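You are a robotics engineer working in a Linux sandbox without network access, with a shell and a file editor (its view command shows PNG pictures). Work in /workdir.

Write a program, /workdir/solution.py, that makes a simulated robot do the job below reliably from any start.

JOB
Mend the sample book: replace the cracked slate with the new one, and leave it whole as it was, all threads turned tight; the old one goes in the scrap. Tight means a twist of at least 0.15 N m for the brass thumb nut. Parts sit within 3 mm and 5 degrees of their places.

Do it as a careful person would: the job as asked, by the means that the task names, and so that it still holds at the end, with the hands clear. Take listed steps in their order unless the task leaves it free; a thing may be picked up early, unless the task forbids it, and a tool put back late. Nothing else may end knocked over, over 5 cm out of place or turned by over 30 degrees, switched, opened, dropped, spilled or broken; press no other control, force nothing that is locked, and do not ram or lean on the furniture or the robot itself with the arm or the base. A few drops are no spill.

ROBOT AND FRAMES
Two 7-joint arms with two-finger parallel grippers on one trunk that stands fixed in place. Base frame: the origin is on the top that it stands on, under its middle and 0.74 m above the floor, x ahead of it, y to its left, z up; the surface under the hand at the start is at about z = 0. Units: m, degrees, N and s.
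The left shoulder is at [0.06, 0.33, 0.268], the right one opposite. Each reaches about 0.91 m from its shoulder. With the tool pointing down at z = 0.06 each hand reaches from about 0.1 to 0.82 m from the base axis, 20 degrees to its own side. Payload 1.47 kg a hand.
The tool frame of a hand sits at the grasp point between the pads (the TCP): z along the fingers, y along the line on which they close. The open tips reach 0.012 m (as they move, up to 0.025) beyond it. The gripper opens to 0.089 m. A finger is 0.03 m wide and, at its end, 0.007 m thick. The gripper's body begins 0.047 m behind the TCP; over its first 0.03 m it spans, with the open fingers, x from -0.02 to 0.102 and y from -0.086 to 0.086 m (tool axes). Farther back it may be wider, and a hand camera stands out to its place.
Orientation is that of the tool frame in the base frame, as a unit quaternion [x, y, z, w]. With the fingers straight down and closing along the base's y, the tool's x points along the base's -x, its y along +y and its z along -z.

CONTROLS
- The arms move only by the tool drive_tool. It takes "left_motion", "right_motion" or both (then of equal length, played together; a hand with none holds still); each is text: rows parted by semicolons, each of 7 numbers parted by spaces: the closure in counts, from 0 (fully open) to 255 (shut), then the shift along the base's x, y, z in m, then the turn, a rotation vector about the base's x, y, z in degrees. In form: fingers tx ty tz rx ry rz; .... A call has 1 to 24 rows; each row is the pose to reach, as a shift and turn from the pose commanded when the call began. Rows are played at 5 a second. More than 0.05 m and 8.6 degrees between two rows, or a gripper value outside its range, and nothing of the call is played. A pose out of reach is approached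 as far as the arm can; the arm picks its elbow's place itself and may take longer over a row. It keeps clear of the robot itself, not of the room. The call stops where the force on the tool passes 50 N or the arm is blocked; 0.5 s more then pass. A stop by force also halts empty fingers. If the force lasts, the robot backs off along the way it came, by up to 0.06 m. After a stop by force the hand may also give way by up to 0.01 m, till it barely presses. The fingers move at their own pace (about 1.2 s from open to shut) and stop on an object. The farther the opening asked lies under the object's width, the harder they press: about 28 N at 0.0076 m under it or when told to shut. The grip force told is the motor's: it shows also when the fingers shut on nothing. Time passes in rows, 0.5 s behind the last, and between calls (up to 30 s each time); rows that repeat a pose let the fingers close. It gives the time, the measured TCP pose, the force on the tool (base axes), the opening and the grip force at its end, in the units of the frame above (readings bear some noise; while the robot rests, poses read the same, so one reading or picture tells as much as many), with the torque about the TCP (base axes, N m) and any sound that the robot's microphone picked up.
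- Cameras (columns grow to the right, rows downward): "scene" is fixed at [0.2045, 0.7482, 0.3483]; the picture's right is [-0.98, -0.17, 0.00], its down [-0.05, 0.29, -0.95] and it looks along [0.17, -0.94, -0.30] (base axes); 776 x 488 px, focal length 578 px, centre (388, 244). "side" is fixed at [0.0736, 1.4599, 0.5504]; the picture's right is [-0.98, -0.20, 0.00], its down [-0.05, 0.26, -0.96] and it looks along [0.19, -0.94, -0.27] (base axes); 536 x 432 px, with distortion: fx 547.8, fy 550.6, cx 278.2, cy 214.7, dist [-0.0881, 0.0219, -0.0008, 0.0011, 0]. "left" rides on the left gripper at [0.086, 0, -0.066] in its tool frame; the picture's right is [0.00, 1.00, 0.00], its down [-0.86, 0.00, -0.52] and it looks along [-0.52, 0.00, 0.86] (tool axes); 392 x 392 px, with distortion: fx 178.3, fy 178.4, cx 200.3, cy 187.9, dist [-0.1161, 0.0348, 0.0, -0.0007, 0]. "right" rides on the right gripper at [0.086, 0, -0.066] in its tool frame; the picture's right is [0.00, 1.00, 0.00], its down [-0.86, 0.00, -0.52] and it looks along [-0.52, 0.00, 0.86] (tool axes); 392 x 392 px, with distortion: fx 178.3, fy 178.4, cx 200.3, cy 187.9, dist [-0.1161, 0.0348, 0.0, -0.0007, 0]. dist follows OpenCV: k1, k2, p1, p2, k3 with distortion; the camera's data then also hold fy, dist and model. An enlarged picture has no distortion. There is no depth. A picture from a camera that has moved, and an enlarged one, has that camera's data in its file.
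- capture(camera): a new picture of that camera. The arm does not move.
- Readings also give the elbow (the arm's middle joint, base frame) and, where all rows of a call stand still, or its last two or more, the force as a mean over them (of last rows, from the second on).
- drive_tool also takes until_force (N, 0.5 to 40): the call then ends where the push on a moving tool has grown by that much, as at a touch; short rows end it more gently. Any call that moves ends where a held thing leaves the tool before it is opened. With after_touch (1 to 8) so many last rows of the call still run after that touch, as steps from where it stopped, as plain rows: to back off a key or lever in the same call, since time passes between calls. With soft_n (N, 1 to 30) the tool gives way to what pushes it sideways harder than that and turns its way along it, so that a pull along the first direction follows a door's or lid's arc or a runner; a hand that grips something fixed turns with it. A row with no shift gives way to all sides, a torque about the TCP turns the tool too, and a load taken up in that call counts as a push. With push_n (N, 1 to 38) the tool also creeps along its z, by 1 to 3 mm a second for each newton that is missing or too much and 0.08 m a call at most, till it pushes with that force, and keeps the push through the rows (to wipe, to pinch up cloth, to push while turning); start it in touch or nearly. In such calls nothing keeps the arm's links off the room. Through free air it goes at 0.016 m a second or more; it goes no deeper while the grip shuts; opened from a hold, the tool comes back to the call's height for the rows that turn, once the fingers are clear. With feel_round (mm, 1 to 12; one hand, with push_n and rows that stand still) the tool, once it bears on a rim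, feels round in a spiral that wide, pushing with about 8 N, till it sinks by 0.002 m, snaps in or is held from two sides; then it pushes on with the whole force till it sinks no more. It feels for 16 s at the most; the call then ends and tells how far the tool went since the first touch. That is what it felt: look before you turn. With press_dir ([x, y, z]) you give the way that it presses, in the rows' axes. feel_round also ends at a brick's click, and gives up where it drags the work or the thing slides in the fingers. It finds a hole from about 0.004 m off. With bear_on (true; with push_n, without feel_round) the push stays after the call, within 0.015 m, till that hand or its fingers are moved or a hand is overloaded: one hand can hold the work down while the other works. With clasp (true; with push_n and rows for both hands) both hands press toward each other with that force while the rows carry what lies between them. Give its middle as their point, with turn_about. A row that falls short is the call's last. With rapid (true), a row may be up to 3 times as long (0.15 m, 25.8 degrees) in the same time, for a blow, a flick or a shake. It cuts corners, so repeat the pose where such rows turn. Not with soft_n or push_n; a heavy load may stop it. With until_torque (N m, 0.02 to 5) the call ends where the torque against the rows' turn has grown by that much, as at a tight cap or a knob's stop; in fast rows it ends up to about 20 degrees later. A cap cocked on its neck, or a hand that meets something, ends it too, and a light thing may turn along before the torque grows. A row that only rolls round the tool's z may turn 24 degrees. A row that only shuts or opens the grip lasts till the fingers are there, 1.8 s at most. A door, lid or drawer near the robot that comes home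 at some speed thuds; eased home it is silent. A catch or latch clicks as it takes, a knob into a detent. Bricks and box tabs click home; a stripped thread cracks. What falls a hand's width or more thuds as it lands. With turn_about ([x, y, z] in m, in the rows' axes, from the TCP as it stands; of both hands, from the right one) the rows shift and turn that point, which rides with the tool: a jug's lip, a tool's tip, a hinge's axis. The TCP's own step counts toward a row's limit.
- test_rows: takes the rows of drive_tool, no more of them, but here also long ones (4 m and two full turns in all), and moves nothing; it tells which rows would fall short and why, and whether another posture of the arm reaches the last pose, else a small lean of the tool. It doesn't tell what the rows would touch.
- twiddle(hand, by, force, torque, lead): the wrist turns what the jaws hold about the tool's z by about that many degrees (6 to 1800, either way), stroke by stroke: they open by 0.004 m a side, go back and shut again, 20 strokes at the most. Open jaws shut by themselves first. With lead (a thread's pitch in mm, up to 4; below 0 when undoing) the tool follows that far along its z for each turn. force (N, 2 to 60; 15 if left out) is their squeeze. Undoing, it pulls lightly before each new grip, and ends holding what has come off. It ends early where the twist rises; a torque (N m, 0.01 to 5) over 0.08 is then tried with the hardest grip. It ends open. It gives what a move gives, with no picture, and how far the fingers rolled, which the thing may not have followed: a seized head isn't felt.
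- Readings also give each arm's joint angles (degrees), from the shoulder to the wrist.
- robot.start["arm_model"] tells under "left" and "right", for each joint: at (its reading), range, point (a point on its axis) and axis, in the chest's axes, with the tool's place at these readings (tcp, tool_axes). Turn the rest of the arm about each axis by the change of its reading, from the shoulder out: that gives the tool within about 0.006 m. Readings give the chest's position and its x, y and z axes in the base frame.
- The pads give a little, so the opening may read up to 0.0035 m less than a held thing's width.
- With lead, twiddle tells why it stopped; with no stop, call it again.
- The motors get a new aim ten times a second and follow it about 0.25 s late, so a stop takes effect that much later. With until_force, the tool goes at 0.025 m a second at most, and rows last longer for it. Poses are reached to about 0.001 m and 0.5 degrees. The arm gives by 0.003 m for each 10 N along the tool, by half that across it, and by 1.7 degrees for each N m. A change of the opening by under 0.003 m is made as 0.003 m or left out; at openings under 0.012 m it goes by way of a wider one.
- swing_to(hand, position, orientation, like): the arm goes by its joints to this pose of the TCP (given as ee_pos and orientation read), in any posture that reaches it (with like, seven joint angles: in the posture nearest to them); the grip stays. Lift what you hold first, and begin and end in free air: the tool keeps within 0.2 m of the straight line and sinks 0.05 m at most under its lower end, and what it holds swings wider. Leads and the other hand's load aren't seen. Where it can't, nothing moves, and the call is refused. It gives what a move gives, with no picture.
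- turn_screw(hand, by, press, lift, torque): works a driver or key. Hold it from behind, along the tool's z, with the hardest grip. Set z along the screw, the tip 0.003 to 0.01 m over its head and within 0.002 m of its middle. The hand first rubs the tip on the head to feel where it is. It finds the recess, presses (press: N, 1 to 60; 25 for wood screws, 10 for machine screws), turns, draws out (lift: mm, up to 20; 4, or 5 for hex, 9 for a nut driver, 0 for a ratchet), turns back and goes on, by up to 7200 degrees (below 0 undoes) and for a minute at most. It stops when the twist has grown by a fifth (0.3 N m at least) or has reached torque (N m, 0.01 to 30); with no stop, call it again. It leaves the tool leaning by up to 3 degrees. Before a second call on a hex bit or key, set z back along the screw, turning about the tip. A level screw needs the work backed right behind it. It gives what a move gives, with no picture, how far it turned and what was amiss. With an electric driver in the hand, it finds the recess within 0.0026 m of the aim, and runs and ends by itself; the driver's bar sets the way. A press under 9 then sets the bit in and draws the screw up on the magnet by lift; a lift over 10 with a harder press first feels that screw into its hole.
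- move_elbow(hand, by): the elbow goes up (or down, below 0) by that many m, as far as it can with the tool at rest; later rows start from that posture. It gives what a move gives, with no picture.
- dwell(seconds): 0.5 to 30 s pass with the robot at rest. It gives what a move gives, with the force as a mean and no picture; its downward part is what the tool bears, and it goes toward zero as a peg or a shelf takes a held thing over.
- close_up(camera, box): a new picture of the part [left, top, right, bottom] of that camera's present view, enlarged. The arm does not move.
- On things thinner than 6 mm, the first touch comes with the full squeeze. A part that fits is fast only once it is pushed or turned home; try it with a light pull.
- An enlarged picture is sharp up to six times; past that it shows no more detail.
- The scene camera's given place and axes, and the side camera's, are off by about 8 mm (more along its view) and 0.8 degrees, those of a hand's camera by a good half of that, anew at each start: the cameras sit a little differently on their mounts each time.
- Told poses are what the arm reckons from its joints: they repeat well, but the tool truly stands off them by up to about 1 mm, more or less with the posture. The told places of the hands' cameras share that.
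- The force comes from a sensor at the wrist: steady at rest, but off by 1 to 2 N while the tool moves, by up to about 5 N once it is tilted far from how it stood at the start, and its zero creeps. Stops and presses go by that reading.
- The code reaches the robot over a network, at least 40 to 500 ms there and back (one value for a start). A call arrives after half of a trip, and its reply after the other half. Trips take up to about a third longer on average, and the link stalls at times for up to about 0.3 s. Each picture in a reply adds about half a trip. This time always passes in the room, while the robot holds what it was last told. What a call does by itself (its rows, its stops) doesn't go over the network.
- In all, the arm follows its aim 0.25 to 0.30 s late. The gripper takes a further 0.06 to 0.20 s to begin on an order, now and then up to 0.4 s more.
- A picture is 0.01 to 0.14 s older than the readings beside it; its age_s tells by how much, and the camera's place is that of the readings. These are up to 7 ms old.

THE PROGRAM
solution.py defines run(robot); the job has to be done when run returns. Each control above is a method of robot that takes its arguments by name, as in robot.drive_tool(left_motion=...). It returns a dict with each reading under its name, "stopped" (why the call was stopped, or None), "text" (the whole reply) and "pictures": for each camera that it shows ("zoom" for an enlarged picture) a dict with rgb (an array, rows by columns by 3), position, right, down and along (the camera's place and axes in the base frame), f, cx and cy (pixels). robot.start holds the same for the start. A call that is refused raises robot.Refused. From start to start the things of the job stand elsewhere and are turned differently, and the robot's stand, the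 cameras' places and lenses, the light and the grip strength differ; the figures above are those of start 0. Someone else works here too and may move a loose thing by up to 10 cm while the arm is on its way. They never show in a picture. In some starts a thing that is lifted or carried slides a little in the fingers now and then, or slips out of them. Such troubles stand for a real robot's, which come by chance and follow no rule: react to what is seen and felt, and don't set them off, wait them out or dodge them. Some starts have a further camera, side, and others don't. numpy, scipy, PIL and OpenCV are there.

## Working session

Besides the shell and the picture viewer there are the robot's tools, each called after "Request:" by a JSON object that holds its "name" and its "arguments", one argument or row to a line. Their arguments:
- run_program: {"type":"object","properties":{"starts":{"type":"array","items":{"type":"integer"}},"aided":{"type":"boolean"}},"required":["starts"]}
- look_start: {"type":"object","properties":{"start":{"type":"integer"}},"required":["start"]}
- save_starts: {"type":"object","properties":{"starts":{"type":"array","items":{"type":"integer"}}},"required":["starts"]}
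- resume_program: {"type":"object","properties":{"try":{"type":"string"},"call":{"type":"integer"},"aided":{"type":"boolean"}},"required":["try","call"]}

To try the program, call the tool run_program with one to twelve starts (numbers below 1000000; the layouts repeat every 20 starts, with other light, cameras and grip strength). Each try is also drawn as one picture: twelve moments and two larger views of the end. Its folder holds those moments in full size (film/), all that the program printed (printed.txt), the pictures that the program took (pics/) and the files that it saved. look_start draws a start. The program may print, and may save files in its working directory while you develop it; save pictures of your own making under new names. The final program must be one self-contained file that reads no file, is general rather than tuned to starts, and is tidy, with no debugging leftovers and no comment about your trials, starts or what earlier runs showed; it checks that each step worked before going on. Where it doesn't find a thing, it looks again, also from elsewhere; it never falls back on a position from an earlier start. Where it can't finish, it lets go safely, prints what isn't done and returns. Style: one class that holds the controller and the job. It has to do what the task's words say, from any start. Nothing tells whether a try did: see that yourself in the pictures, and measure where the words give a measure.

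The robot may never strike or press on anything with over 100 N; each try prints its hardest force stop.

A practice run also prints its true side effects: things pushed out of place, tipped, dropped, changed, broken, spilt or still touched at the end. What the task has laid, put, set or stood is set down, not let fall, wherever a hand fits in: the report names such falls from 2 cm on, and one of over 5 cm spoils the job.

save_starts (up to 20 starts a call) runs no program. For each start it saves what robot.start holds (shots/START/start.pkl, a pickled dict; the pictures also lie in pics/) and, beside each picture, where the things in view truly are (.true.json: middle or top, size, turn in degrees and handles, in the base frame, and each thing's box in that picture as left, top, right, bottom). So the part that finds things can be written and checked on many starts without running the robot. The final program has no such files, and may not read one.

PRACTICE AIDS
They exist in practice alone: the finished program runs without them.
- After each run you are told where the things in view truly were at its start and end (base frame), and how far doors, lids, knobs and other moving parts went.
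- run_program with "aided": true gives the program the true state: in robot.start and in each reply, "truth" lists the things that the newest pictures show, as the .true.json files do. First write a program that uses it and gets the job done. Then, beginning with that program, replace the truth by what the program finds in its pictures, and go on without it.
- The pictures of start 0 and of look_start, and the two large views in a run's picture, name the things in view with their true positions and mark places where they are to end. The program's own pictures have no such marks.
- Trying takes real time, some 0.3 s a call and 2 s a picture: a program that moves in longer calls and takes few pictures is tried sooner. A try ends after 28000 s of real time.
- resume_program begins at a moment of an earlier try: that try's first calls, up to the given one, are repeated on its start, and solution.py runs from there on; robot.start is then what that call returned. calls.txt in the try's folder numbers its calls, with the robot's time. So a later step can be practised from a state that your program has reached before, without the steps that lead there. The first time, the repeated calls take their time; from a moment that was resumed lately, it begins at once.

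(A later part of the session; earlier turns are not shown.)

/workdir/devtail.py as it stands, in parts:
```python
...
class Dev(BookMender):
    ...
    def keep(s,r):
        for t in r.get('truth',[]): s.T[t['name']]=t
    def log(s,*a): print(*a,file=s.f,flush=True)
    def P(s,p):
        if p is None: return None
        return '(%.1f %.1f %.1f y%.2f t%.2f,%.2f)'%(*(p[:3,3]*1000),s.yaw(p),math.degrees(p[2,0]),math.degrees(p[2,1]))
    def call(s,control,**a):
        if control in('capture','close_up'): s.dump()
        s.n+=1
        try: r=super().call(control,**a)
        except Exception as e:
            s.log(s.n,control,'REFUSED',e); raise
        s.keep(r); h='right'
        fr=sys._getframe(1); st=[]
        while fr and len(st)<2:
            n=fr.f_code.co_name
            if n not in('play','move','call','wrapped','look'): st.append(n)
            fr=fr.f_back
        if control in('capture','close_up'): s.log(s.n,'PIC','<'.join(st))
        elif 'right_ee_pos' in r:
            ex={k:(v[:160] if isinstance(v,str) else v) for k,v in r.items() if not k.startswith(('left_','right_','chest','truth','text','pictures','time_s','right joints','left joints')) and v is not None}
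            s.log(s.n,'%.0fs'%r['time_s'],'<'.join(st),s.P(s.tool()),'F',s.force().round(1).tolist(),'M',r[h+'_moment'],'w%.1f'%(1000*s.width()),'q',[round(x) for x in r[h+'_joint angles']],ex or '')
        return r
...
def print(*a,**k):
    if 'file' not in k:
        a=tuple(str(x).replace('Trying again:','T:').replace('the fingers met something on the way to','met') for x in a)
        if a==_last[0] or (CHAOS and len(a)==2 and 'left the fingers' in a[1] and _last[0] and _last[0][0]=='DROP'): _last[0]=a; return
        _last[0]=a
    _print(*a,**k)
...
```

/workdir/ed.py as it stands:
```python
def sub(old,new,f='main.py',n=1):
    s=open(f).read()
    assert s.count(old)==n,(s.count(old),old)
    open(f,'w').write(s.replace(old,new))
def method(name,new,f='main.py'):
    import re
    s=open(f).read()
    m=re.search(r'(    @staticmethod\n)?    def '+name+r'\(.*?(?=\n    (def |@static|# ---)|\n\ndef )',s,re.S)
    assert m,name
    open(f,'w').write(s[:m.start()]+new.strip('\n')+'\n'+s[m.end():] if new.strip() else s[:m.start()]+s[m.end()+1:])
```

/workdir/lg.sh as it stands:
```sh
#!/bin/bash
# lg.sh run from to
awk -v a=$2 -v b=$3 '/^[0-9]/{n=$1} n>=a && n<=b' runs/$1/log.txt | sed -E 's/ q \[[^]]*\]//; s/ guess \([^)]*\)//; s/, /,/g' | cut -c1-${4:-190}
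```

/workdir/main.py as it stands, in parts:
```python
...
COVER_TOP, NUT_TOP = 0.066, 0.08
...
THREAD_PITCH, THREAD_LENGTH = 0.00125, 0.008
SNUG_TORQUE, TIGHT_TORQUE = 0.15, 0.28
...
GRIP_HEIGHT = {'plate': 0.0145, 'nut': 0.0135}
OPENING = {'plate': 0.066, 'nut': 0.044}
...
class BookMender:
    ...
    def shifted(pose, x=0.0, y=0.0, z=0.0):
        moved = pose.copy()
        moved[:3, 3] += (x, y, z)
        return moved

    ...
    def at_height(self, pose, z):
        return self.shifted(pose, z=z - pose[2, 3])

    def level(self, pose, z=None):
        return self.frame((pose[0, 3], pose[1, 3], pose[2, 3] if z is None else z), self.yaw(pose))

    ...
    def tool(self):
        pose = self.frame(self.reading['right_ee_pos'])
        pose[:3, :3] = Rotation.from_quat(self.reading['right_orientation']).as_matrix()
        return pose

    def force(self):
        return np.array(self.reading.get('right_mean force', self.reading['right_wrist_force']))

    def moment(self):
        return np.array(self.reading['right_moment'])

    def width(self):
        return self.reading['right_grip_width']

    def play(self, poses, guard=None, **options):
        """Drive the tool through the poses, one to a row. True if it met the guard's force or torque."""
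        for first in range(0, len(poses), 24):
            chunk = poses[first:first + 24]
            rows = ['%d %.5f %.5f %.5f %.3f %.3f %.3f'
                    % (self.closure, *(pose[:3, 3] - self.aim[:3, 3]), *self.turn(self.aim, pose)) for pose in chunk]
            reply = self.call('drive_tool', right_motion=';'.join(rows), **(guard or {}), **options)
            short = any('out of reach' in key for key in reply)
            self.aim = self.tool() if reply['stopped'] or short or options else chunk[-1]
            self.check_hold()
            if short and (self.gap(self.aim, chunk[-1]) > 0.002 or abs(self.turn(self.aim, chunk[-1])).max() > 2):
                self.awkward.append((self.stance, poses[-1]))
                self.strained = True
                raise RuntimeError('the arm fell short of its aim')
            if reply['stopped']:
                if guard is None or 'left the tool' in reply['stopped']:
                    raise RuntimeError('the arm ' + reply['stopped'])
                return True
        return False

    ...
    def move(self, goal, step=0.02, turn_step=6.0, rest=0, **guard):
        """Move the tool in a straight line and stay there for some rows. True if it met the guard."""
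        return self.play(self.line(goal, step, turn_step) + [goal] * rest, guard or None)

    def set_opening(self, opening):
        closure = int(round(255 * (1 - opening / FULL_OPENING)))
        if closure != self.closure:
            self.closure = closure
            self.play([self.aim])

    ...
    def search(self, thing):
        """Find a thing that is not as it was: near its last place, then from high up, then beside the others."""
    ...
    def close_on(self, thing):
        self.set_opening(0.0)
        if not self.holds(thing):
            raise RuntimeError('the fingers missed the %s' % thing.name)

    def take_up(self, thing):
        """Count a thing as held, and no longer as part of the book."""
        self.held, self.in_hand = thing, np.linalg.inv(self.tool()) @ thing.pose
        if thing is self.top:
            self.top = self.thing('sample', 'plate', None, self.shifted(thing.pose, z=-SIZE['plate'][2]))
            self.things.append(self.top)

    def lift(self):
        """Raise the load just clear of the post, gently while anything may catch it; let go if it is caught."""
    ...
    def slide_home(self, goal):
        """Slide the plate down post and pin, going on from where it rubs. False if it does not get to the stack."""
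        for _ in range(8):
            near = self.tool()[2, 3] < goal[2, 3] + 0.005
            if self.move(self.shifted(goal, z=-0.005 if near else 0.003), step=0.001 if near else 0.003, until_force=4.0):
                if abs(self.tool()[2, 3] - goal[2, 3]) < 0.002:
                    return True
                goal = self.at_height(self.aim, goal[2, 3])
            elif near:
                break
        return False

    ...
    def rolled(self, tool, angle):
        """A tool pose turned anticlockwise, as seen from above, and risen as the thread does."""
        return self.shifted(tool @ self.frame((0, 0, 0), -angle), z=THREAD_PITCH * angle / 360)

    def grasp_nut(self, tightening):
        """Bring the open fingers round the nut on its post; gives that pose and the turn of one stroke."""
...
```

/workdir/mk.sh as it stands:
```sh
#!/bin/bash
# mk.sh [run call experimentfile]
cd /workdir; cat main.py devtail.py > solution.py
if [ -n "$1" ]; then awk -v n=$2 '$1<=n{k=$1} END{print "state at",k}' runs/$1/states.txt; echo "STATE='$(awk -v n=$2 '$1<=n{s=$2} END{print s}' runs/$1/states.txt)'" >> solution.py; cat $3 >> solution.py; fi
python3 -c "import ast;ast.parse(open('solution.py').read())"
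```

```bash
cd /workdir && python3 - <<'E'
import glob,re
for f in sorted(glob.glob('runs/*/log.txt')):
    L=open(f).read().split('\n')
    m=[l for l in L if l.startswith('   mount True')]
    n=[l for l in L if l.startswith('   NOTE cover')]
    if not m or not n: continue
    g=lambda l:[float(x) for x in re.search(r'\((-?[\d.]+) (-?[\d.]+) [\d.]+ y(-?[\d.]+)',l).groups()]
    a,b=g(m[0]),g(n[0]); z=g(n[-1])
    us=[l for l in L if 'unscrew<pick' in l]; st=sum('stopped' in l for l in us)
    print(f[5:-8],'d %.0f yaw %.1f | end %.1f'%(((a[0]-b[0])**2+(a[1]-b[1])**2)**.5,b[2]-a[2],z[2]-a[2]),'strokes',sum('close_on<unscrew' in l or ('set_opening<unscrew' in l) for l in L),'stops',st,end=' ;; ')
E
```

```text
022_start0 d 1 yaw 0.4 | end 0.6 strokes 14 stops 0 ;; 022_start1 d 1 yaw 0.2 | end 0.6 strokes 14 stops 4 ;; 022_start10 d 1 yaw 0.1 | end 0.0 strokes 14 stops 1 ;; 022_start12 d 2 yaw -0.1 | end -0.1 strokes 14 stops 1 ;; 022_start14 d 2 yaw -0.3 | end -0.8 strokes 14 stops 4 ;; 022_start15 d 1 yaw -0.1 | end -0.5 strokes 14 stops 0 ;; 022_start18 d 1 yaw 0.1 | end -49.2 strokes 25 stops 0 ;; 022_start2 d 0 yaw -0.1 | end -0.2 strokes 14 stops 0 ;; 022_start3 d 0 yaw -0.2 | end -0.3 strokes 14 stops 0 ;; 022_start4 d 1 yaw 0.1 | end 92.5 strokes 14 stops 2 ;; 022_start6 d 0 yaw 0.2 | end -0.2 strokes 14 stops 0 ;; 022_start9 d 1 yaw -0.3 | end 3.5 strokes 14 stops 1 ;; 024_start11 d 1 yaw 0.1 | end 0.2 strokes 15 stops 4 ;; 024_start13 d 0 yaw -0.1 | end -0.0 strokes 14 stops 0 ;; 024_start16 d 0 yaw 0.1 | end 0.2 strokes 14 stops 0 ;; 024_start17 d 0 yaw 0.3 | end 0.4 strokes 14 stops 0 ;; 024_start18 d 1 yaw 0.6 | end -49.3 strokes 25 stops 1 ;; 024_start19 d 2 yaw -0.5 | end -0.8 strokes 14 stops 1 ;; 024_start5 d 0 yaw 0.1 | end -2.0 strokes 14 stops 0 ;;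 024_start8 d 3 yaw 0.0 | end 0.5 strokes 14 stops 3 ;; 024_start9 d 2 yaw 0.2 | end 0.4 strokes 14 stops 1 ;; 031_start20 d 0 yaw -0.0 | end -0.8 strokes 14 stops 0 ;; 031_start21 d 0 yaw 0.4 | end 0.7 strokes 16 stops 2 ;; 031_start22 d 1 yaw -0.4 | end 20.2 strokes 14 stops 0 ;; 031_start23 d 1 yaw -0.2 | end 0.6 strokes 14 stops 1 ;; 031_start24 d 2 yaw -0.2 | end -4.7 strokes 14 stops 4 ;; 031_start26 d 0 yaw 0.2 | end -41.8 strokes 14 stops 4 ;; 031_start27 d 0 yaw 0.2 | end 5.8 strokes 14 stops 0 ;; 031_start38 d 1 yaw 0.0 | end -1.3 strokes 25 stops 1 ;; 034_start28 d 2 yaw -0.0 | end -2.0 strokes 14 stops 6 ;; 034_start29 d 1 yaw 0.5 | end 0.7 strokes 14 stops 0 ;; 034_start30 d 1 yaw 0.3 | end -2.9 strokes 14 stops 0 ;; 034_start31 d 1 yaw 0.6 | end -1.0 strokes 15 stops 2 ;; 034_start32 d 3 yaw -0.1 | end -8.7 strokes 14 stops 5 ;; 034_start33 d 3 yaw -0.0 | end 0.0 strokes 14 stops 1 ;; 035_start34 d 0 yaw -0.1 | end 0.0 strokes 14 stops 0 ;; 035_start35 d 1 yaw 0.3 | end 0.5 strokes 15 stops 7 ;; 035_start36 d 0 yaw 0.2 | end 0.3 strokes 14 stops 0 ;; 035_start37 d 1 yaw 0.0 | end 0.2 strokes 14 stops 0 ;; 035_start39 d 2 yaw 0.1 | end 0.0 strokes 16 stops 4 ;; 035_start40 d 1 yaw -0.0 | end -0.2 strokes 14 stops 2 ;; 035_start41 d 1 yaw -0.2 | end -0.2 strokes 15 stops 4 ;; 035_start42 d 0 yaw -0.2 | end -0.2 strokes 14 stops 4 ;; 035_start44 d 0 yaw -0.1 | end -0.2 strokes 14 stops 0 ;; 035_start47 d 0 yaw -0.2 | end -0.5 strokes 14 stops 1 ;; 035_start49 d 0 yaw -0.0 | end 2.2 strokes 14 stops 4 ;; 035_start58 d 0 yaw -0.2 | end -0.2 strokes 26 stops 1 ;; 037_start43 d 1 yaw -0.2 | end -0.3 strokes 14 stops 0 ;; 037_start46 d 1 yaw 0.1 | end -0.3 strokes 14 stops 3 ;; 037_start48 d 1 yaw 0.2 | end 0.3 strokes 15 stops 6 ;; 037_start50 d 1 yaw 0.1 | end -0.3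 strokes 14 stops 2 ;; 037_start51 d 1 yaw 0.3 | end 0.2 strokes 14 stops 0 ;; 037_start52 d 1 yaw 0.4 | end 2.9 strokes 14 stops 2 ;; 048_start2013 d 0 yaw 0.4 | end 0.6 strokes 14 stops 0 ;; 048_start3000 d 1 yaw 0.4 | end 0.6 strokes 14 stops 0 ;; 048_start3001 d 1 yaw -0.2 | end -0.1 strokes 14 stops 0 ;; 048_start3002 d 1 yaw -0.3 | end -0.6 strokes 14 stops 1 ;; 048_start3003 d 13 yaw 12.4 | end 11.6 strokes 20 stops 10 ;; 048_start3004 d 1 yaw -0.1 | end 0.1 strokes 14 stops 0 ;; 048_start3005 d 1 yaw 0.1 | end 0.5 strokes 14 stops 3 ;; 048_start3006 d 1 yaw 0.3 | end 0.6 strokes 14 stops 2 ;; 048_start3007 d 1 yaw 0.1 | end 0.7 strokes 14 stops 0 ;; 048_start3008 d 31 yaw 27.7 | end 27.8 strokes 15 stops 8 ;; 048_start3009 d 0 yaw -0.2 | end -0.3 strokes 14 stops 0 ;; 048_start3010 d 0 yaw -0.2 | end 0.2 strokes 14 stops 3 ;; 
```

```bash
cd /workdir && awk '/unscrew/' runs/048_start3003/log.txt | sed -E 's/ q \[[^]]*\]//; s/\{.stopped.*/STOP/; s/unscrew<pick//; s/set_opening<//' | grep -v "^[0-9]* [0-9]*s unscrew" | sed -n 38,100p | cut -c1-110
```

```text
86 159s  (306.8 -213.1 99.2 y-39.77 t0.29,0.14) F [0.8, 0.7, -2.6] M [-0.05, 0.02, -0.01] w29.6 
87 162s  (306.4 -212.6 99.6 y100.55 t0.07,0.09) F [0.5, 1.0, -2.7] M [-0.1, 0.0, 0.01] w29.6 
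89 166s  (307.3 -213.1 99.4 y-49.54 t-0.10,0.05) F [-0.2, 0.5, 0.4] M [-0.09, -0.02, 0.01] w44.0 
91 168s  (306.9 -213.3 99.3 y-39.73 t-0.11,0.04) F [0.3, 1.0, -1.0] M [-0.06, -0.03, -0.01] w27.6 
92 171s  (306.2 -212.7 99.7 y100.46 t0.07,0.09) F [0.5, 1.0, -1.7] M [-0.06, 0.03, 0.03] w27.6 
94 175s  (306.6 -212.8 100.2 y-49.54 t0.15,0.06) F [0.2, 0.4, 0.4] M [-0.07, 0.03, 0.01] w44.0 
96 177s  (306.3 -212.9 100.2 y-39.62 t0.08,0.22) F [-2.2, -1.6, 0.7] M [0.01, -0.05, -0.01] w29.6 
97 180s  (306.4 -212.9 100.6 y100.55 t0.01,-0.16) F [-2.2, -1.3, 0.0] M [-0.06, 0.0, -0.01] w29.6 
98 181s  (306.3 -212.9 100.5 y100.55 t0.01,-0.16) F [-1.5, 0.0, 0.5] M [-0.06, 0.02, 0.01] w29.6 STOP
100 185s  (307.1 -213.4 100.7 y-49.90 t0.00,0.00) F [0.0, 0.5, 0.2] M [-0.09, 0.01, 0.0] w43.6 
102 188s  (306.9 -213.5 100.7 y-39.77 t0.04,0.11) F [1.4, 0.8, -2.1] M [-0.05, 0.03, -0.02] w29.6 
103 190s  (306.7 -213.6 102.0 y100.23 t0.40,0.12) F [-0.6, 2.6, 0.0] M [0.0, 0.01, 0.01] w29.6 
104 193s  (306.8 -213.7 110.7 y99.98 t0.24,0.10) F [0.1, 0.7, -0.3] M [-0.1, 0.01, 0.0] w29.6 
119 214s  (306.6 -213.7 101.3 y-49.80 t-0.20,-0.16) F [0.0, 0.7, 0.5] M [-0.13, 0.0, 0.0] w44.4 
121 217s  (306.5 -213.9 101.4 y-40.71 t-0.25,-0.03) F [0.5, 1.3, -1.5] M [-0.07, 0.04, -0.49] w28.0 
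122 219s  (305.3 -214.1 102.4 y99.82 t0.10,-0.24) F [-2.9, 1.3, 0.2] M [-0.06, 0.08, -0.35] w28.8 
123 221s  (305.3 -214.0 102.4 y99.66 t0.01,-0.16) F [-3.8, -1.3, 1.7] M [-0.07, -0.02, -0.13] w28.8 STOP
125 226s  (307.8 -213.7 101.7 y-49.03 t-0.16,0.20) F [0.2, 0.4, 0.5] M [-0.06, 0.01, 0.01] w44.0 
127 228s  (306.0 -214.2 101.2 y-40.24 t-0.24,0.33) F [-2.6, -0.9, -2.2] M [-0.12, 0.05, -0.55] w28.0 
128 230s  (306.4 -213.3 103.0 y100.30 t0.10,-0.23) F [-5.1, 1.6, 1.6] M [-0.03, 0.09, -0.31] w28.4 
129 232s  (306.3 -213.3 102.9 y100.30 t0.09,-0.07) F [-2.1, 0.2, 1.6] M [-0.06, 0.11, -0.17] w28.4 STOP
131 236s  (308.3 -213.7 102.4 y-49.03 t-0.32,0.40) F [0.2, 0.4, 0.4] M [-0.05, 0.02, 0.01] w43.6 
133 238s  (306.1 -214.9 101.5 y-39.37 t-0.42,0.52) F [-1.6, -1.9, -1.8] M [-0.2, 0.11, -0.06] w27.6 
134 241s  (307.0 -214.2 103.7 y101.03 t-0.18,0.15) F [-2.7, 1.5, -0.8] M [-0.02, 0.06, -0.02] w27.6 
135 242s  (307.4 -214.2 103.6 y101.12 t-0.18,0.15) F [-0.9, 0.2, 0.4] M [-0.07, 0.03, 0.0] w27.6 STOP
137 246s  (307.1 -213.2 102.9 y-50.16 t0.05,0.10) F [0.2, 0.4, 0.4] M [-0.09, 0.03, 0.0] w44.0 
139 249s  (306.2 -213.8 102.6 y-40.13 t-0.07,0.15) F [-2.0, -1.2, -0.8] M [-0.04, 0.02, 0.02] w28.8 
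140 252s  (306.7 -213.5 104.3 y99.98 t0.06,0.25) F [-0.4, -0.0, 0.6] M [-0.04, 0.01, 0.02] w27.6 
141 253s  (306.7 -213.5 104.3 y99.82 t0.13,0.34) F [-0.1, 0.4, 0.3] M [-0.07, 0.02, 0.01] w27.6 STOP
143 256s  (307.1 -213.7 103.5 y-49.80 t0.06,-0.15) F [0.2, 0.6, 0.5] M [-0.09, 0.03, 0.01] w44.0 
145 259s  (306.6 -213.9 103.6 y-39.73 t-0.11,0.04) F [0.2, 0.4, -1.5] M [-0.05, 0.01, 0.03] w28.8 
146 262s  (306.8 -213.9 104.8 y100.30 t-0.07,-0.09) F [-0.3, 0.9, 0.7] M [-0.07, 0.04, 0.03] w27.6 
147 263s  (306.8 -213.9 104.8 y100.30 t-0.23,-0.10) F [-0.2, 0.6, 0.6] M [-0.08, 0.02, 0.03] w27.6 STOP
149 267s  (306.8 -213.9 104.1 y-49.90 t0.05,0.10) F [0.2, 0.2, 0.5] M [-0.06, 0.05, 0.0] w44.0 
151 269s  (306.3 -214.2 104.3 y-39.77 t0.11,-0.04) F [0.5, 0.3, -0.9] M [-0.04, 0.05, 0.01] w28.8 
152 272s  (306.0 -213.8 105.1 y100.55 t0.10,-0.23) F [-2.8, 2.9, 1.0] M [-0.06, -0.03, 0.0] w27.6 
153 273s  (305.9 -213.8 105.1 y100.39 t0.10,-0.23) F [-1.3, 0.0, 0.6] M [-0.09, 0.0, 0.0] w27.6 STOP
155 277s  (307.3 -213.6 104.3 y-49.80 t-0.05,-0.10) F [0.2, 0.4, 0.4] M [-0.07, 0.05, 0.0] w44.0 
157 279s  (306.6 -213.9 105.1 y-39.62 t-0.21,0.44) F [-1.5, -1.0, 0.4] M [-0.11, 0.13, 0.02] w29.2 
158 282s  (306.2 -213.4 105.5 y100.55 t0.16,0.01) F [-2.6, 3.2, -0.4] M [-0.02, 0.12, 0.01] w28.0 
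159 284s  (307.2 -213.8 114.0 y99.98 t0.15,0.18) F [0.2, 0.5, -0.2] M [-0.08, 0.04, 0.01] w28.0 
556 975s  (305.2 -214.9 93.5 y-49.80 t-0.10,0.05) F [0.1, 0.5, 0.4] M [-0.07, -0.02, 0.0] w44.0 
558 978s  (305.5 -215.1 94.2 y-39.77 t0.11,-0.04) F [-0.1, 0.5, -0.1] M [-0.08, -0.04, 0.0] w27.6 
559 980s  (305.6 -214.7 94.6 y100.30 t0.23,0.10) F [-0.2, 1.0, -0.0] M [-0.09, -0.03, 0.01] w27.6 
560 983s  (305.4 -214.6 103.0 y100.30 t0.23,0.10) F [-0.2, 0.4, -0.3] M [-0.07, -0.04, 0.0] w27.6 
```

```bash
cd /workdir && cat > x1.py <<'E'
def experiment(d):
    def T():
        r=d.robot.capture(camera='scene'); d.keep(r); print(d.P(d.tool()),d.force().round(1),d.moment(),d.width(),[(t['centre'],t['yaw'],t['tilt']) for k,t in d.T.items() if k in('sample book back','brass thumb nut')])
    d.reading=d.robot.start
    print('x'*60)
    T()
    for i in range(7):
        r=d.robot.drive_tool(right_motion='255 0 0 0.0015 0 0 0;255 0 0 0.0015 0 0 0;255 0 0 0.0015 0 0 0'); d.reading=r; T()
E
./mk.sh 048_start3008 106 x1.py
```

```text
state at 20
```

Request:
{"name": "resume_program", "arguments": {
  "try": "048_start3008",
  "call": 106,
  "aided": true
}}

```text
start 3008: the program ran to its end; ended at 224 s after 15 calls; force stops 0; side effects: book nut is still touched; picture: runs/053_start3008/film.png
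truly, at the start (base frame, m): sample book back middle [0.343, -0.161, 0.039], turned -45.0 degrees; cork sample middle [0.343, -0.161, 0.021], turned -45.0 degrees; brick sample middle [0.343, -0.161, 0.031], turned -45.0 degrees; new slate middle [0.205, -0.405, 0.005], turned 64.0 degrees; oak sample middle [0.343, -0.161, 0.051], turned -45.0 degrees; sample book cover middle [0.343, -0.161, 0.061], turned -45.0 degrees; brass thumb nut middle [0.301, -0.119, 0.073], turned -45.0 degrees; cracked slate middle [0.343, -0.161, 0.041], turned -45.0 degrees; scrap top [0.285, 0.159, 0.004], turned -56.0 degrees; sample book leaflet middle [0.563, -0.257, 0.133], turned -90.0 degrees; scrap tray middle [0.285, 0.159, 0.013], turned -56.0 degrees
truly, at the end (base frame, m): sample book back middle [0.345, -0.164, 0.039], turned -43.0 degrees; cork sample middle [0.345, -0.164, 0.021], turned -43.0 degrees; brick sample middle [0.345, -0.164, 0.031], turned -43.0 degrees; new slate middle [0.205, -0.405, 0.005], turned 64.0 degrees; oak sample middle [0.345, -0.164, 0.051], turned -43.0 degrees; sample book cover middle [0.345, -0.164, 0.061], turned -43.0 degrees; brass thumb nut middle [0.305, -0.123, 0.092], turned 36.0 degrees; cracked slate middle [0.345, -0.164, 0.041], turned -43.0 degrees; scrap top [0.285, 0.159, 0.004], turned -56.0 degrees; sample book leaflet middle [0.563, -0.257, 0.133], turned -90.0 degrees; scrap tray middle [0.285, 0.159, 0.013], turned -56.0 degrees
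xxxxxxxxxxxxxxxxxxxxxxxxxxxxxxxxxxxxxxxxxxxxxxxxxxxxxxxxxxxx
(299.8 -119.3 102.2 y115.99 t0.10,-0.06) [-6.3  2.8  0.3] [ 0.05  0.09 -0.02] 0.0297 [([0.345, -0.164, 0.039], -43.0, 0), ([0.302, -0.123, 0.081], 36.0, 0)]
(300.1 -119.2 103.3 y115.99 t0.10,-0.06) [-5.   3.  -0.9] [ 0.01  0.12 -0.02] 0.0297 [([0.345, -0.164, 0.039], -43.0, 0), ([0.302, -0.123, 0.081], 36.0, 0)]
(300.4 -119.6 105.1 y115.99 t0.00,0.00) [-3.8  2.6 -1.8] [ 0.01  0.05 -0.01] 0.0297 [([0.345, -0.164, 0.039], -43.0, 0), ([0.302, -0.123, 0.083], 36.0, 1)]
(302.6 -119.7 107.0 y115.83 t-0.13,0.22) [-1.   0.8 -0.8] [-0.06 -0.05  0.  ] 0.0297 [([0.345, -0.164, 0.039], -43.0, 0), ([0.305, -0.123, 0.085], 36.0, 1)]
(302.5 -119.9 108.7 y115.83 t-0.07,0.32) [-0.4  0.4 -0.7] [-0.05 -0.08  0.01] 0.0297 [([0.345, -0.164, 0.039], -43.0, 0), ([0.305, -0.123, 0.087], 36.0, 1)]
(302.4 -119.7 110.3 y115.83 t-0.07,0.32) [-0.1  0.4 -0.8] [-0.05 -0.02  0.  ] 0.0297 [([0.345, -0.164, 0.039], -43.0, 0), ([0.305, -0.123, 0.088], 36.0, 1)]
(302.5 -119.8 112.1 y115.83 t-0.07,0.32) [ 0.1  0.6 -0.7] [-0.07  0.01  0.  ] 0.0297 [([0.345, -0.164, 0.039], -43.0, 0), ([0.305, -0.123, 0.09], 36.0, 1)]
(302.4 -119.8 113.6 y115.83 t-0.07,0.32) [ 0.   0.6 -0.5] [-0.05  0.02 -0.01] 0.0297 [([0.345, -0.164, 0.039], -43.0, 0), ([0.305, -0.123, 0.092], 36.0, 1)]
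calls 20 time 223.5
```

```bash
cd /workdir && ./lg.sh 048_start3003 104 121 150; cat > x1.py <<'E'
def experiment(d):
    def T():
        r=d.robot.capture(camera='scene'); d.keep(r); print(d.P(d.tool())[1:26],d.force().round(1),d.moment()[2],[(t['centre'],t['yaw'],t['tilt']) for k,t in d.T.items() if k in('sample book back','brass thumb nut')])
    d.reading=d.robot.start
    T()
    r=d.robot.drive_tool(right_motion='255 0 0 0 0 0 0'); d.reading=r; T()
    for i in range(3):
        r=d.robot.drive_tool(right_motion='255 0 0 0 0 0 4'); d.reading=r; T()
    for i in range(4):
        r=d.robot.drive_tool(right_motion='255 0 0 0 0 0 20'); d.reading=r; T()
    for i in range(3):
        r=d.robot.drive_tool(right_motion='255 0 0 0.0015 0 0 0;255 0 0 0.0015 0 0 0;255 0 0 0.0015 0 0 0'); d.reading=r; T()
E
./mk.sh 048_start3003 106 x1.py
```

```text
104 193s unscrew<pick (306.8 -213.7 110.7 y99.98 t0.24,0.10) F [0.1,0.7,-0.3] M [-0.1,0.01,0.0] w29.6 
105 194s lift<lift (306.6 -213.9 117.3 y99.98 t0.24,0.10) F [0.1,0.2,0.6] M [-0.03,0.01,0.0] w30.0 
   SPOT thumb nut (370.0 -80.0 14.0 y100.00 t0.00,0.00)
106 195s travel<carry_over (308.8 -210.1 117.3 y99.98 t0.24,0.10) F [0.2,0.4,0.4] M [-0.05,0.01,0.0] w0.0 {'stopped': 'stopped in row 1 (right hand): 
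   RECOVER None
107 196s set_opening<recover (309.0 -210.0 117.2 y99.98 t0.24,0.10) F [0.0,0.2,0.4] M [-0.03,0.0,0.0] w43.6 
108 197s rise<recover (308.9 -209.7 140.4 y99.98 t0.31,0.19) F [0.1,0.4,0.3] M [-0.07,0.0,0.0] w43.6 
109 200s travel<locate (308.6 -209.9 140.3 y29.91 t0.11,0.03) F [0.3,0.5,0.6] M [-0.09,0.04,0.0] w43.6 
110 PIC confirm<locate
   fit 9 thumb nut None 
   fit 10 thumb nut None 
   fit 11 thumb nut None 
   fit 12 thumb nut None 
   fit 13 thumb nut None 
   fit 14 thumb nut None 
   fit 15 thumb nut None 
   fit 16 thumb nut None 
   fit 17 thumb nut None 
111 203s set_opening<search (308.6 -209.8 140.2 y30.02 t0.11,0.03) F [0.1,0.6,0.4] M [-0.11,0.03,0.01] w88.8 
112 204s travel<examine (308.4 -209.8 220.4 y25.65 t-0.05,0.22) F [0.0,0.5,0.5] M [-0.08,0.01,0.0] w88.8 
113 PIC examine<search
   fit 18 thumb nut None 
   fit 19 thumb nut None 
   fit 20 thumb nut None 
   fit 21 thumb nut None 
   fit 22 thumb nut None 
   fit 23 thumb nut None 
   fit 24 thumb nut None 
   fit 25 thumb nut (305.7 -214.3 85.7 y-0.00 t-0.00,-0.00) 
114 PIC confirm<examine
   fit 26 thumb nut (306.5 -213.8 87.7 y-0.00 t-0.00,-0.00) 
   NOTE thumb nut (306.5 -213.8 87.7 y-0.00 t-0.00,0.00) moved 4.4 
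115 209s travel<lower_open_hand (306.0 -214.1 140.1 y-49.80 t-0.26,-0.01) F [0.0,0.5,0.3] M [-0.08,-0.01,0.01] w88.8 
116 210s set_opening<lower_open_hand (306.0 -214.0 140.2 y-49.80 t-0.20,-0.16) F [0.0,0.5,0.4] M [-0.08,0.0,0.0] w44.4 
117 211s lower_open_hand<grasp_nut (306.5 -214.1 125.7 y-49.80 t-0.26,-0.01) F [0.1,0.5,0.5] M [-0.08,0.02,0.01] w44.4 
118 213s lower_open_hand<grasp_nut (306.7 -213.6 101.4 y-49.80 t-0.26,-0.01) F [0.1,0.9,0.4] M [-0.14,0.0,0.0] w44.4 
119 214s unscrew<pick (306.6 -213.7 101.3 y-49.80 t-0.20,-0.16) F [0.0,0.7,0.5] M [-0.13,0.0,0.0] w44.4 
120 216s set_opening<close_on (306.7 -213.7 101.4 y-49.80 t-0.20,-0.16) F [0.4,0.7,0.7] M [-0.09,0.02,0.01] w27.6 
121 217s unscrew<pick (306.5 -213.9 101.4 y-40.71 t-0.25,-0.03) F [0.5,1.3,-1.5] M [-0.07,0.04,-0.49] w28.0 
state at 106
```

Request:
{"name": "resume_program", "arguments": {
  "try": "048_start3003",
  "call": 119,
  "aided": true
}}

```text
start 3003: the program ran to its end; ended at 229 s after 23 calls; force stops 0; side effects: book nut is still touched; picture: runs/054_start3003/film.png
truly, at the start (base frame, m): sample book back middle [0.285, -0.27, 0.039], turned -111.0 degrees; cork sample middle [0.285, -0.27, 0.021], turned -111.0 degrees; brick sample middle [0.285, -0.27, 0.031], turned -111.0 degrees; new slate middle [0.313, -0.499, 0.005], turned 2.0 degrees; oak sample middle [0.285, -0.27, 0.051], turned -111.0 degrees; sample book cover middle [0.285, -0.27, 0.061], turned -111.0 degrees; brass thumb nut middle [0.306, -0.214, 0.073], turned -111.0 degrees; cracked slate middle [0.285, -0.27, 0.041], turned -111.0 degrees; scrap top [0.368, 0.114, 0.004], turned -109.0 degrees; sample book leaflet middle [0.608, -0.083, 0.133], turned -99.0 degrees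; scrap tray middle [0.368, 0.114, 0.013], turned -109.0 degrees
truly, at the end (base frame, m): sample book back middle [0.285, -0.27, 0.039], turned -110.0 degrees; cork sample middle [0.285, -0.27, 0.021], turned -110.0 degrees; brick sample middle [0.285, -0.27, 0.031], turned -110.0 degrees; new slate middle [0.313, -0.499, 0.005], turned 2.0 degrees; oak sample middle [0.285, -0.27, 0.051], turned -110.0 degrees; sample book cover middle [0.285, -0.27, 0.061], turned -110.0 degrees; brass thumb nut middle [0.306, -0.214, 0.085], turned -70.0 degrees; cracked slate middle [0.285, -0.27, 0.041], turned -110.0 degrees; scrap top [0.368, 0.114, 0.004], turned -109.0 degrees; sample book leaflet middle [0.608, -0.083, 0.133], turned -99.0 degrees; scrap tray middle [0.368, 0.114, 0.013], turned -109.0 degrees
306.7 -213.9 101.4 y-49.8 [0.  0.7 0.5] 0.0 [([0.285, -0.27, 0.039], -111.0, 0), ([0.307, -0.214, 0.08], -67.0, 0)]
306.8 -213.9 101.5 y-49.8 [0.2 1.  0.8] 0.01 [([0.285, -0.27, 0.039], -111.0, 0), ([0.306, -0.214, 0.08], -72.0, 0)]
306.8 -213.8 101.5 y-45.8 [0.4 0.3 0.9] -0.02 [([0.285, -0.27, 0.039], -111.0, 0), ([0.306, -0.214, 0.08], -68.0, 0)]
306.9 -214.0 101.5 y-42.5 [0.6 0.5 0.6] -0.42 [([0.285, -0.27, 0.039], -111.0, 0), ([0.306, -0.214, 0.08], -66.0, 0)]
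307.1 -214.2 101.4 y-38.6 [0.5 1.  0.5] -0.48 [([0.285, -0.27, 0.039], -111.0, 0), ([0.306, -0.214, 0.08], -66.0, 0)]
306.8 -213.8 101.3 y-17.8 [-0.1  0.6  0.4] -0.16 [([0.285, -0.27, 0.039], -111.0, 0), ([0.306, -0.214, 0.08], -66.0, 0)]
306.7 -213.8 101.3 y2.41  [-0.5  0.7  0.7] -0.06 [([0.285, -0.27, 0.039], -111.0, 0), ([0.306, -0.214, 0.08], -66.0, 0)]
306.8 -213.7 101.2 y21.79 [-0.1  1.   0.6] -0.2 [([0.285, -0.27, 0.039], -110.0, 0), ([0.306, -0.214, 0.08], -66.0, 0)]
306.7 -213.6 101.2 y42.31 [0.  0.2 0.6] -0.02 [([0.285, -0.27, 0.039], -110.0, 0), ([0.306, -0.214, 0.08], -70.0, 0)]
306.8 -213.5 103.0 y42.09 [ 0.8  1.  -1.9] 0.0 [([0.285, -0.27, 0.039], -110.0, 0), ([0.306, -0.214, 0.082], -70.0, 0)]
306.3 -213.5 104.2 y42.09 [ 0.1  0.4 -0.1] 0.0 [([0.285, -0.27, 0.039], -110.0, 0), ([0.306, -0.214, 0.084], -70.0, 0)]
306.6 -213.6 105.8 y42.09 [-0.   0.4 -0.1] 0.0 [([0.285, -0.27, 0.039], -110.0, 0), ([0.306, -0.214, 0.085], -70.0, 0)]
calls 106 time 228.3
```

```bash
cd /workdir && grep -h -o "stopped in row[^}]*" runs/0*/printed.txt runs/0*/log.txt 2>/dev/null | sed -E 's/[0-9]+(\.[0-9]+)?/N/g' | sort | uniq -c | sort -rn | head -12 | cut -c1-600; grep -rh "commanded pose now" runs/00*/printed.txt runs/01*/printed.txt runs/00*/*.txt 2>/dev/null | awk '{print length($0), $0}' | sort -rn | head -2 | cut -c1-900
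```

```text
    626 stopped in row N (right hand): the force on the tool changed by as much as was asked; the commanded pose now lies on the row's line, as far along as the tool g", 'stopped in row N (right hand)': "the force on the tool changed by as much as was asked; the commanded pose now lies on the row's line, as far along as the tool got"
    427 stopped in row N (right hand): the force on the tool changed by as much as was asked; the commanded pose now lies on the row's line, as far along as the tool go", 'stopped in row N (right hand)': "the force on the tool changed by as much as was asked; the commanded pose now lies on the row's line, as far along as the tool got"
    131 stopped in row N (right hand): the torque grew by the amount asked; the commanded pose is now the measured one', 'stopped in row N (right hand)': 'the torque grew by the amount asked; the commanded pose is now the measured one'
     53 stopped in row N (right hand): the held thing left the tool; the commanded pose is now the measured one', 'stopped in row N (right hand)': 'the held thing left the tool; the commanded pose is now the measured one'
     49 stopped in row N (right hand): the force on the tool changed by as much as was asked; the commanded pose now lies on the row's line, as far along as the tool g", 'stops so far': N, 'stopped in row N (right hand)': "the force on the tool changed by as much as was asked; the commanded pose now lies on the row's line, as far along as the tool got"
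     49 stopped in row N (right hand): the force on the tool changed by as much as was asked; the commanded pose now lies on the row's line, as far along as the tool g", 'head pan, tilt': [-N, N], 'stopped in row N (right hand)': "the force on the tool changed by as much as was asked; the commanded pose now lies on the row's line, as far along as the tool got"
     16 stopped in row N (right hand): the held thing left the tool; the commanded pose is now the measured one', 'heard': 'thud', 'stopped in row N (right hand)': 'the held thing left the tool; the commanded pose is now the measured one'
     14 stopped in row N (right hand): the held thing left the tool; the commanded pose is now the measured one
     11 stopped in row N (right hand): the force on the tool changed by as much as was asked; the commanded pose now lies on the row's line, as far along as the tool go", 'head pan, tilt': [-N, N], 'stopped in row N (right hand)': "the force on the tool changed by as much as was asked; the commanded pose now lies on the row's line, as far along as the tool got"
     10 stopped in row N (right hand): the force on the tool changed by as much as was asked; the commanded pose now lies on the row's line, as far along as the tool got", 'stopped in row N (right hand)': "the force on the tool changed by as much as was asked; the commanded pose now lies on the row's line, as far along as the tool got"
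      9 stopped in row N (right hand): the force on the tool changed by as much as was asked; the commanded pose now lies on the row's line, as far along as the tool go", 'stops so far': N, 'stopped in row N (right hand)': "the force on the tool changed by as much as was asked; the commanded pose now lies on the row's line, as far along as the tool got"
      7 stopped in row N (right hand): the force on the tool changed by as much as was asked; the commanded pose now lies on the row's line, as far along as the tool g", 'stops so far': 'N, the hardest at N N', 'stopped in row N (right hand)': "the force on the tool changed by as much as was asked; the commanded pose now lies on the row's line, as far along as the tool got"
515 drive_tool 70.4 [0.3298, -0.5005, 0.0253] [-0.001, 1.0, 0.0, 0.0] F [-0.5, -0.2, 0.5] M [0.03, -0.04, 0.02] w 0.0228 0.1 q [50.4, -68.3, -91.1, 152.5, -80.6, 70.4, -159.1] {'stopped': "stopped in row 6 (right hand): the force on the tool changed by as much as was asked; the commanded pose now lies on the row's line, as far along as the tool got", 'stopped in row 6 (right hand)': "the force on the tool changed by as much as was asked; the commanded pose now lies on the row's line, as far along as the tool got"}
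515 drive_tool 70.4 [0.3298, -0.5005, 0.0253] [-0.001, 1.0, 0.0, 0.0] F [-0.5, -0.2, 0.5] M [0.03, -0.04, 0.02] w 0.0228 0.1 q [50.4, -68.3, -91.1, 152.5, -80.6, 70.4, -159.1] {'stopped': "stopped in row 6 (right hand): the force on the tool changed by as much as was asked; the commanded pose now lies on the row's line, as far along as the tool got", 'stopped in row 6 (right hand)': "the force on the tool changed by as much as was asked; the commanded pose now lies on the row's line, as far along as the tool got"}
```

```bash
cd /workdir && cat ed.py && cat > e.py <<'E'
from ed import *
sub("""            self.aim = self.tool() if reply['stopped'] or short or options else chunk[-1]
""","""            if "on the row's line" in (reply['stopped'] or ''):
                way = chunk[-1][:3, 3] - self.aim[:3, 3]
                self.aim = self.shifted(self.aim, *way * (way @ (self.tool() - self.aim)[:3, 3]) / (way @ way + 1e-12))
            else:
                self.aim = self.tool() if reply['stopped'] or short or options else chunk[-1]
""")
sub("""                if abs(self.tool()[2, 3] - goal[2, 3]) < 0.002:
                    return True
                goal = self.at_height(self.aim, goal[2, 3])
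""","""                if abs(self.tool()[2, 3] - goal[2, 3]) < 0.002:
                    return True
""")
method('unscrew','''    def pulls_free(self, unloaded):
        """Draw the gripped nut up by small steps. False as soon as the thread holds it back."""
        for _ in range(5):
            self.move(self.shifted(self.aim, z=0.0015), rest=4)
            if (self.force() - unloaded)[2] < -4.0:
                return False
        return True

    def unscrew(self):
        """Turn the nut off its post under a light pull: slowly, for the thread's end would drag the book round."""
        nut, pull, highest = self.nut, 0.0012, NUT_TOP + THREAD_LENGTH + GRIP_HEIGHT['nut']
        grip, stroke = self.grasp_nut(tightening=False)
        for _ in range(math.ceil(9 * 360 / stroke)):
            self.move(grip, turn_step=22.0, rest=3)
            unloaded, end = self.force(), self.rolled(grip, stroke)
            self.close_on(nut)
            self.move(self.shifted(self.rolled(grip, 10.0), z=pull), turn_step=10.0)
            halted = self.move(self.shifted(end, z=pull), turn_step=7.5, rest=3, until_torque=SNUG_TORQUE)
            if (halted or (self.force() - unloaded)[2] > -1.8) and self.pulls_free(unloaded):
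                nut.pose = self.level(self.shifted(self.tool(), z=-GRIP_HEIGHT['nut']))
                self.take_up(nut)
                return self.lift()
            self.set_opening(OPENING['nut'])
            grip = self.at_height(grip, min(end[2, 3], highest))
        raise RuntimeError('the nut does not come off')
''')
E
python3 e.py; grep -n "until_force" main.py | cut -c1-170
```

```text
def sub(old,new,f='main.py',n=1):
    s=open(f).read()
    assert s.count(old)==n,(s.count(old),old)
    open(f,'w').write(s.replace(old,new))
def method(name,new,f='main.py'):
    import re
    s=open(f).read()
    m=re.search(r'(    @staticmethod\n)?    def '+name+r'\(.*?(?=\n    (def |@static|# ---)|\n\ndef )',s,re.S)
    assert m,name
    open(f,'w').write(s[:m.start()]+new.strip('\n')+'\n'+s[m.end():] if new.strip() else s[:m.start()]+s[m.end()+1:])
1079:        if (not self.move(self.shifted(touch, z=0.02), step=0.005, until_force=5.0)
1080:                and self.move(self.at_height(touch, self.finger_reach(0.0) + 0.002), step=0.0025, until_force=3.0)):
1094:        if self.move(grip, step=0.005, until_force=5.0) and self.gap(self.tool(), grip) > 0.003:
1117:        if gently > 0.003 and self.move(self.shifted(start, z=gently), step=0.005, until_force=7.0):
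1163:        if not self.move(self.shifted(goal, z=clear), step=0.005, until_force=3.0):
1164:            if not self.move(self.shifted(goal, z=-0.007), step=0.0015, until_force=3.0):
1177:        if not self.move(self.shifted(ground, z=0.025), step=0.005, until_force=5.0):
1178:            self.move(self.shifted(ground, z=-0.008), step=0.002, until_force=3.0)
1212:        self.move(held_at(5, 95, lever - 0.01), step=0.002, until_force=4.0)
1215:        self.move(held_at(90, 0, lever), step=0.002, until_force=8.0)
1334:            if self.move(self.shifted(goal, z=-0.005 if near else 0.003), step=0.001 if near else 0.003, until_force=4.0):
```

```bash
cd /workdir && cat > e.py <<'E'
from ed import *
sub("""s.log(s.n,'PIC','<'.join(st))""","""s.log(s.n,'PIC','<'.join(st),'res',((s.tool()-s.aim)[:3,3]*1e3).round(1).tolist())""",f='devtail.py')
E
python3 e.py; ./mk.sh
```

```text
(no output)
```

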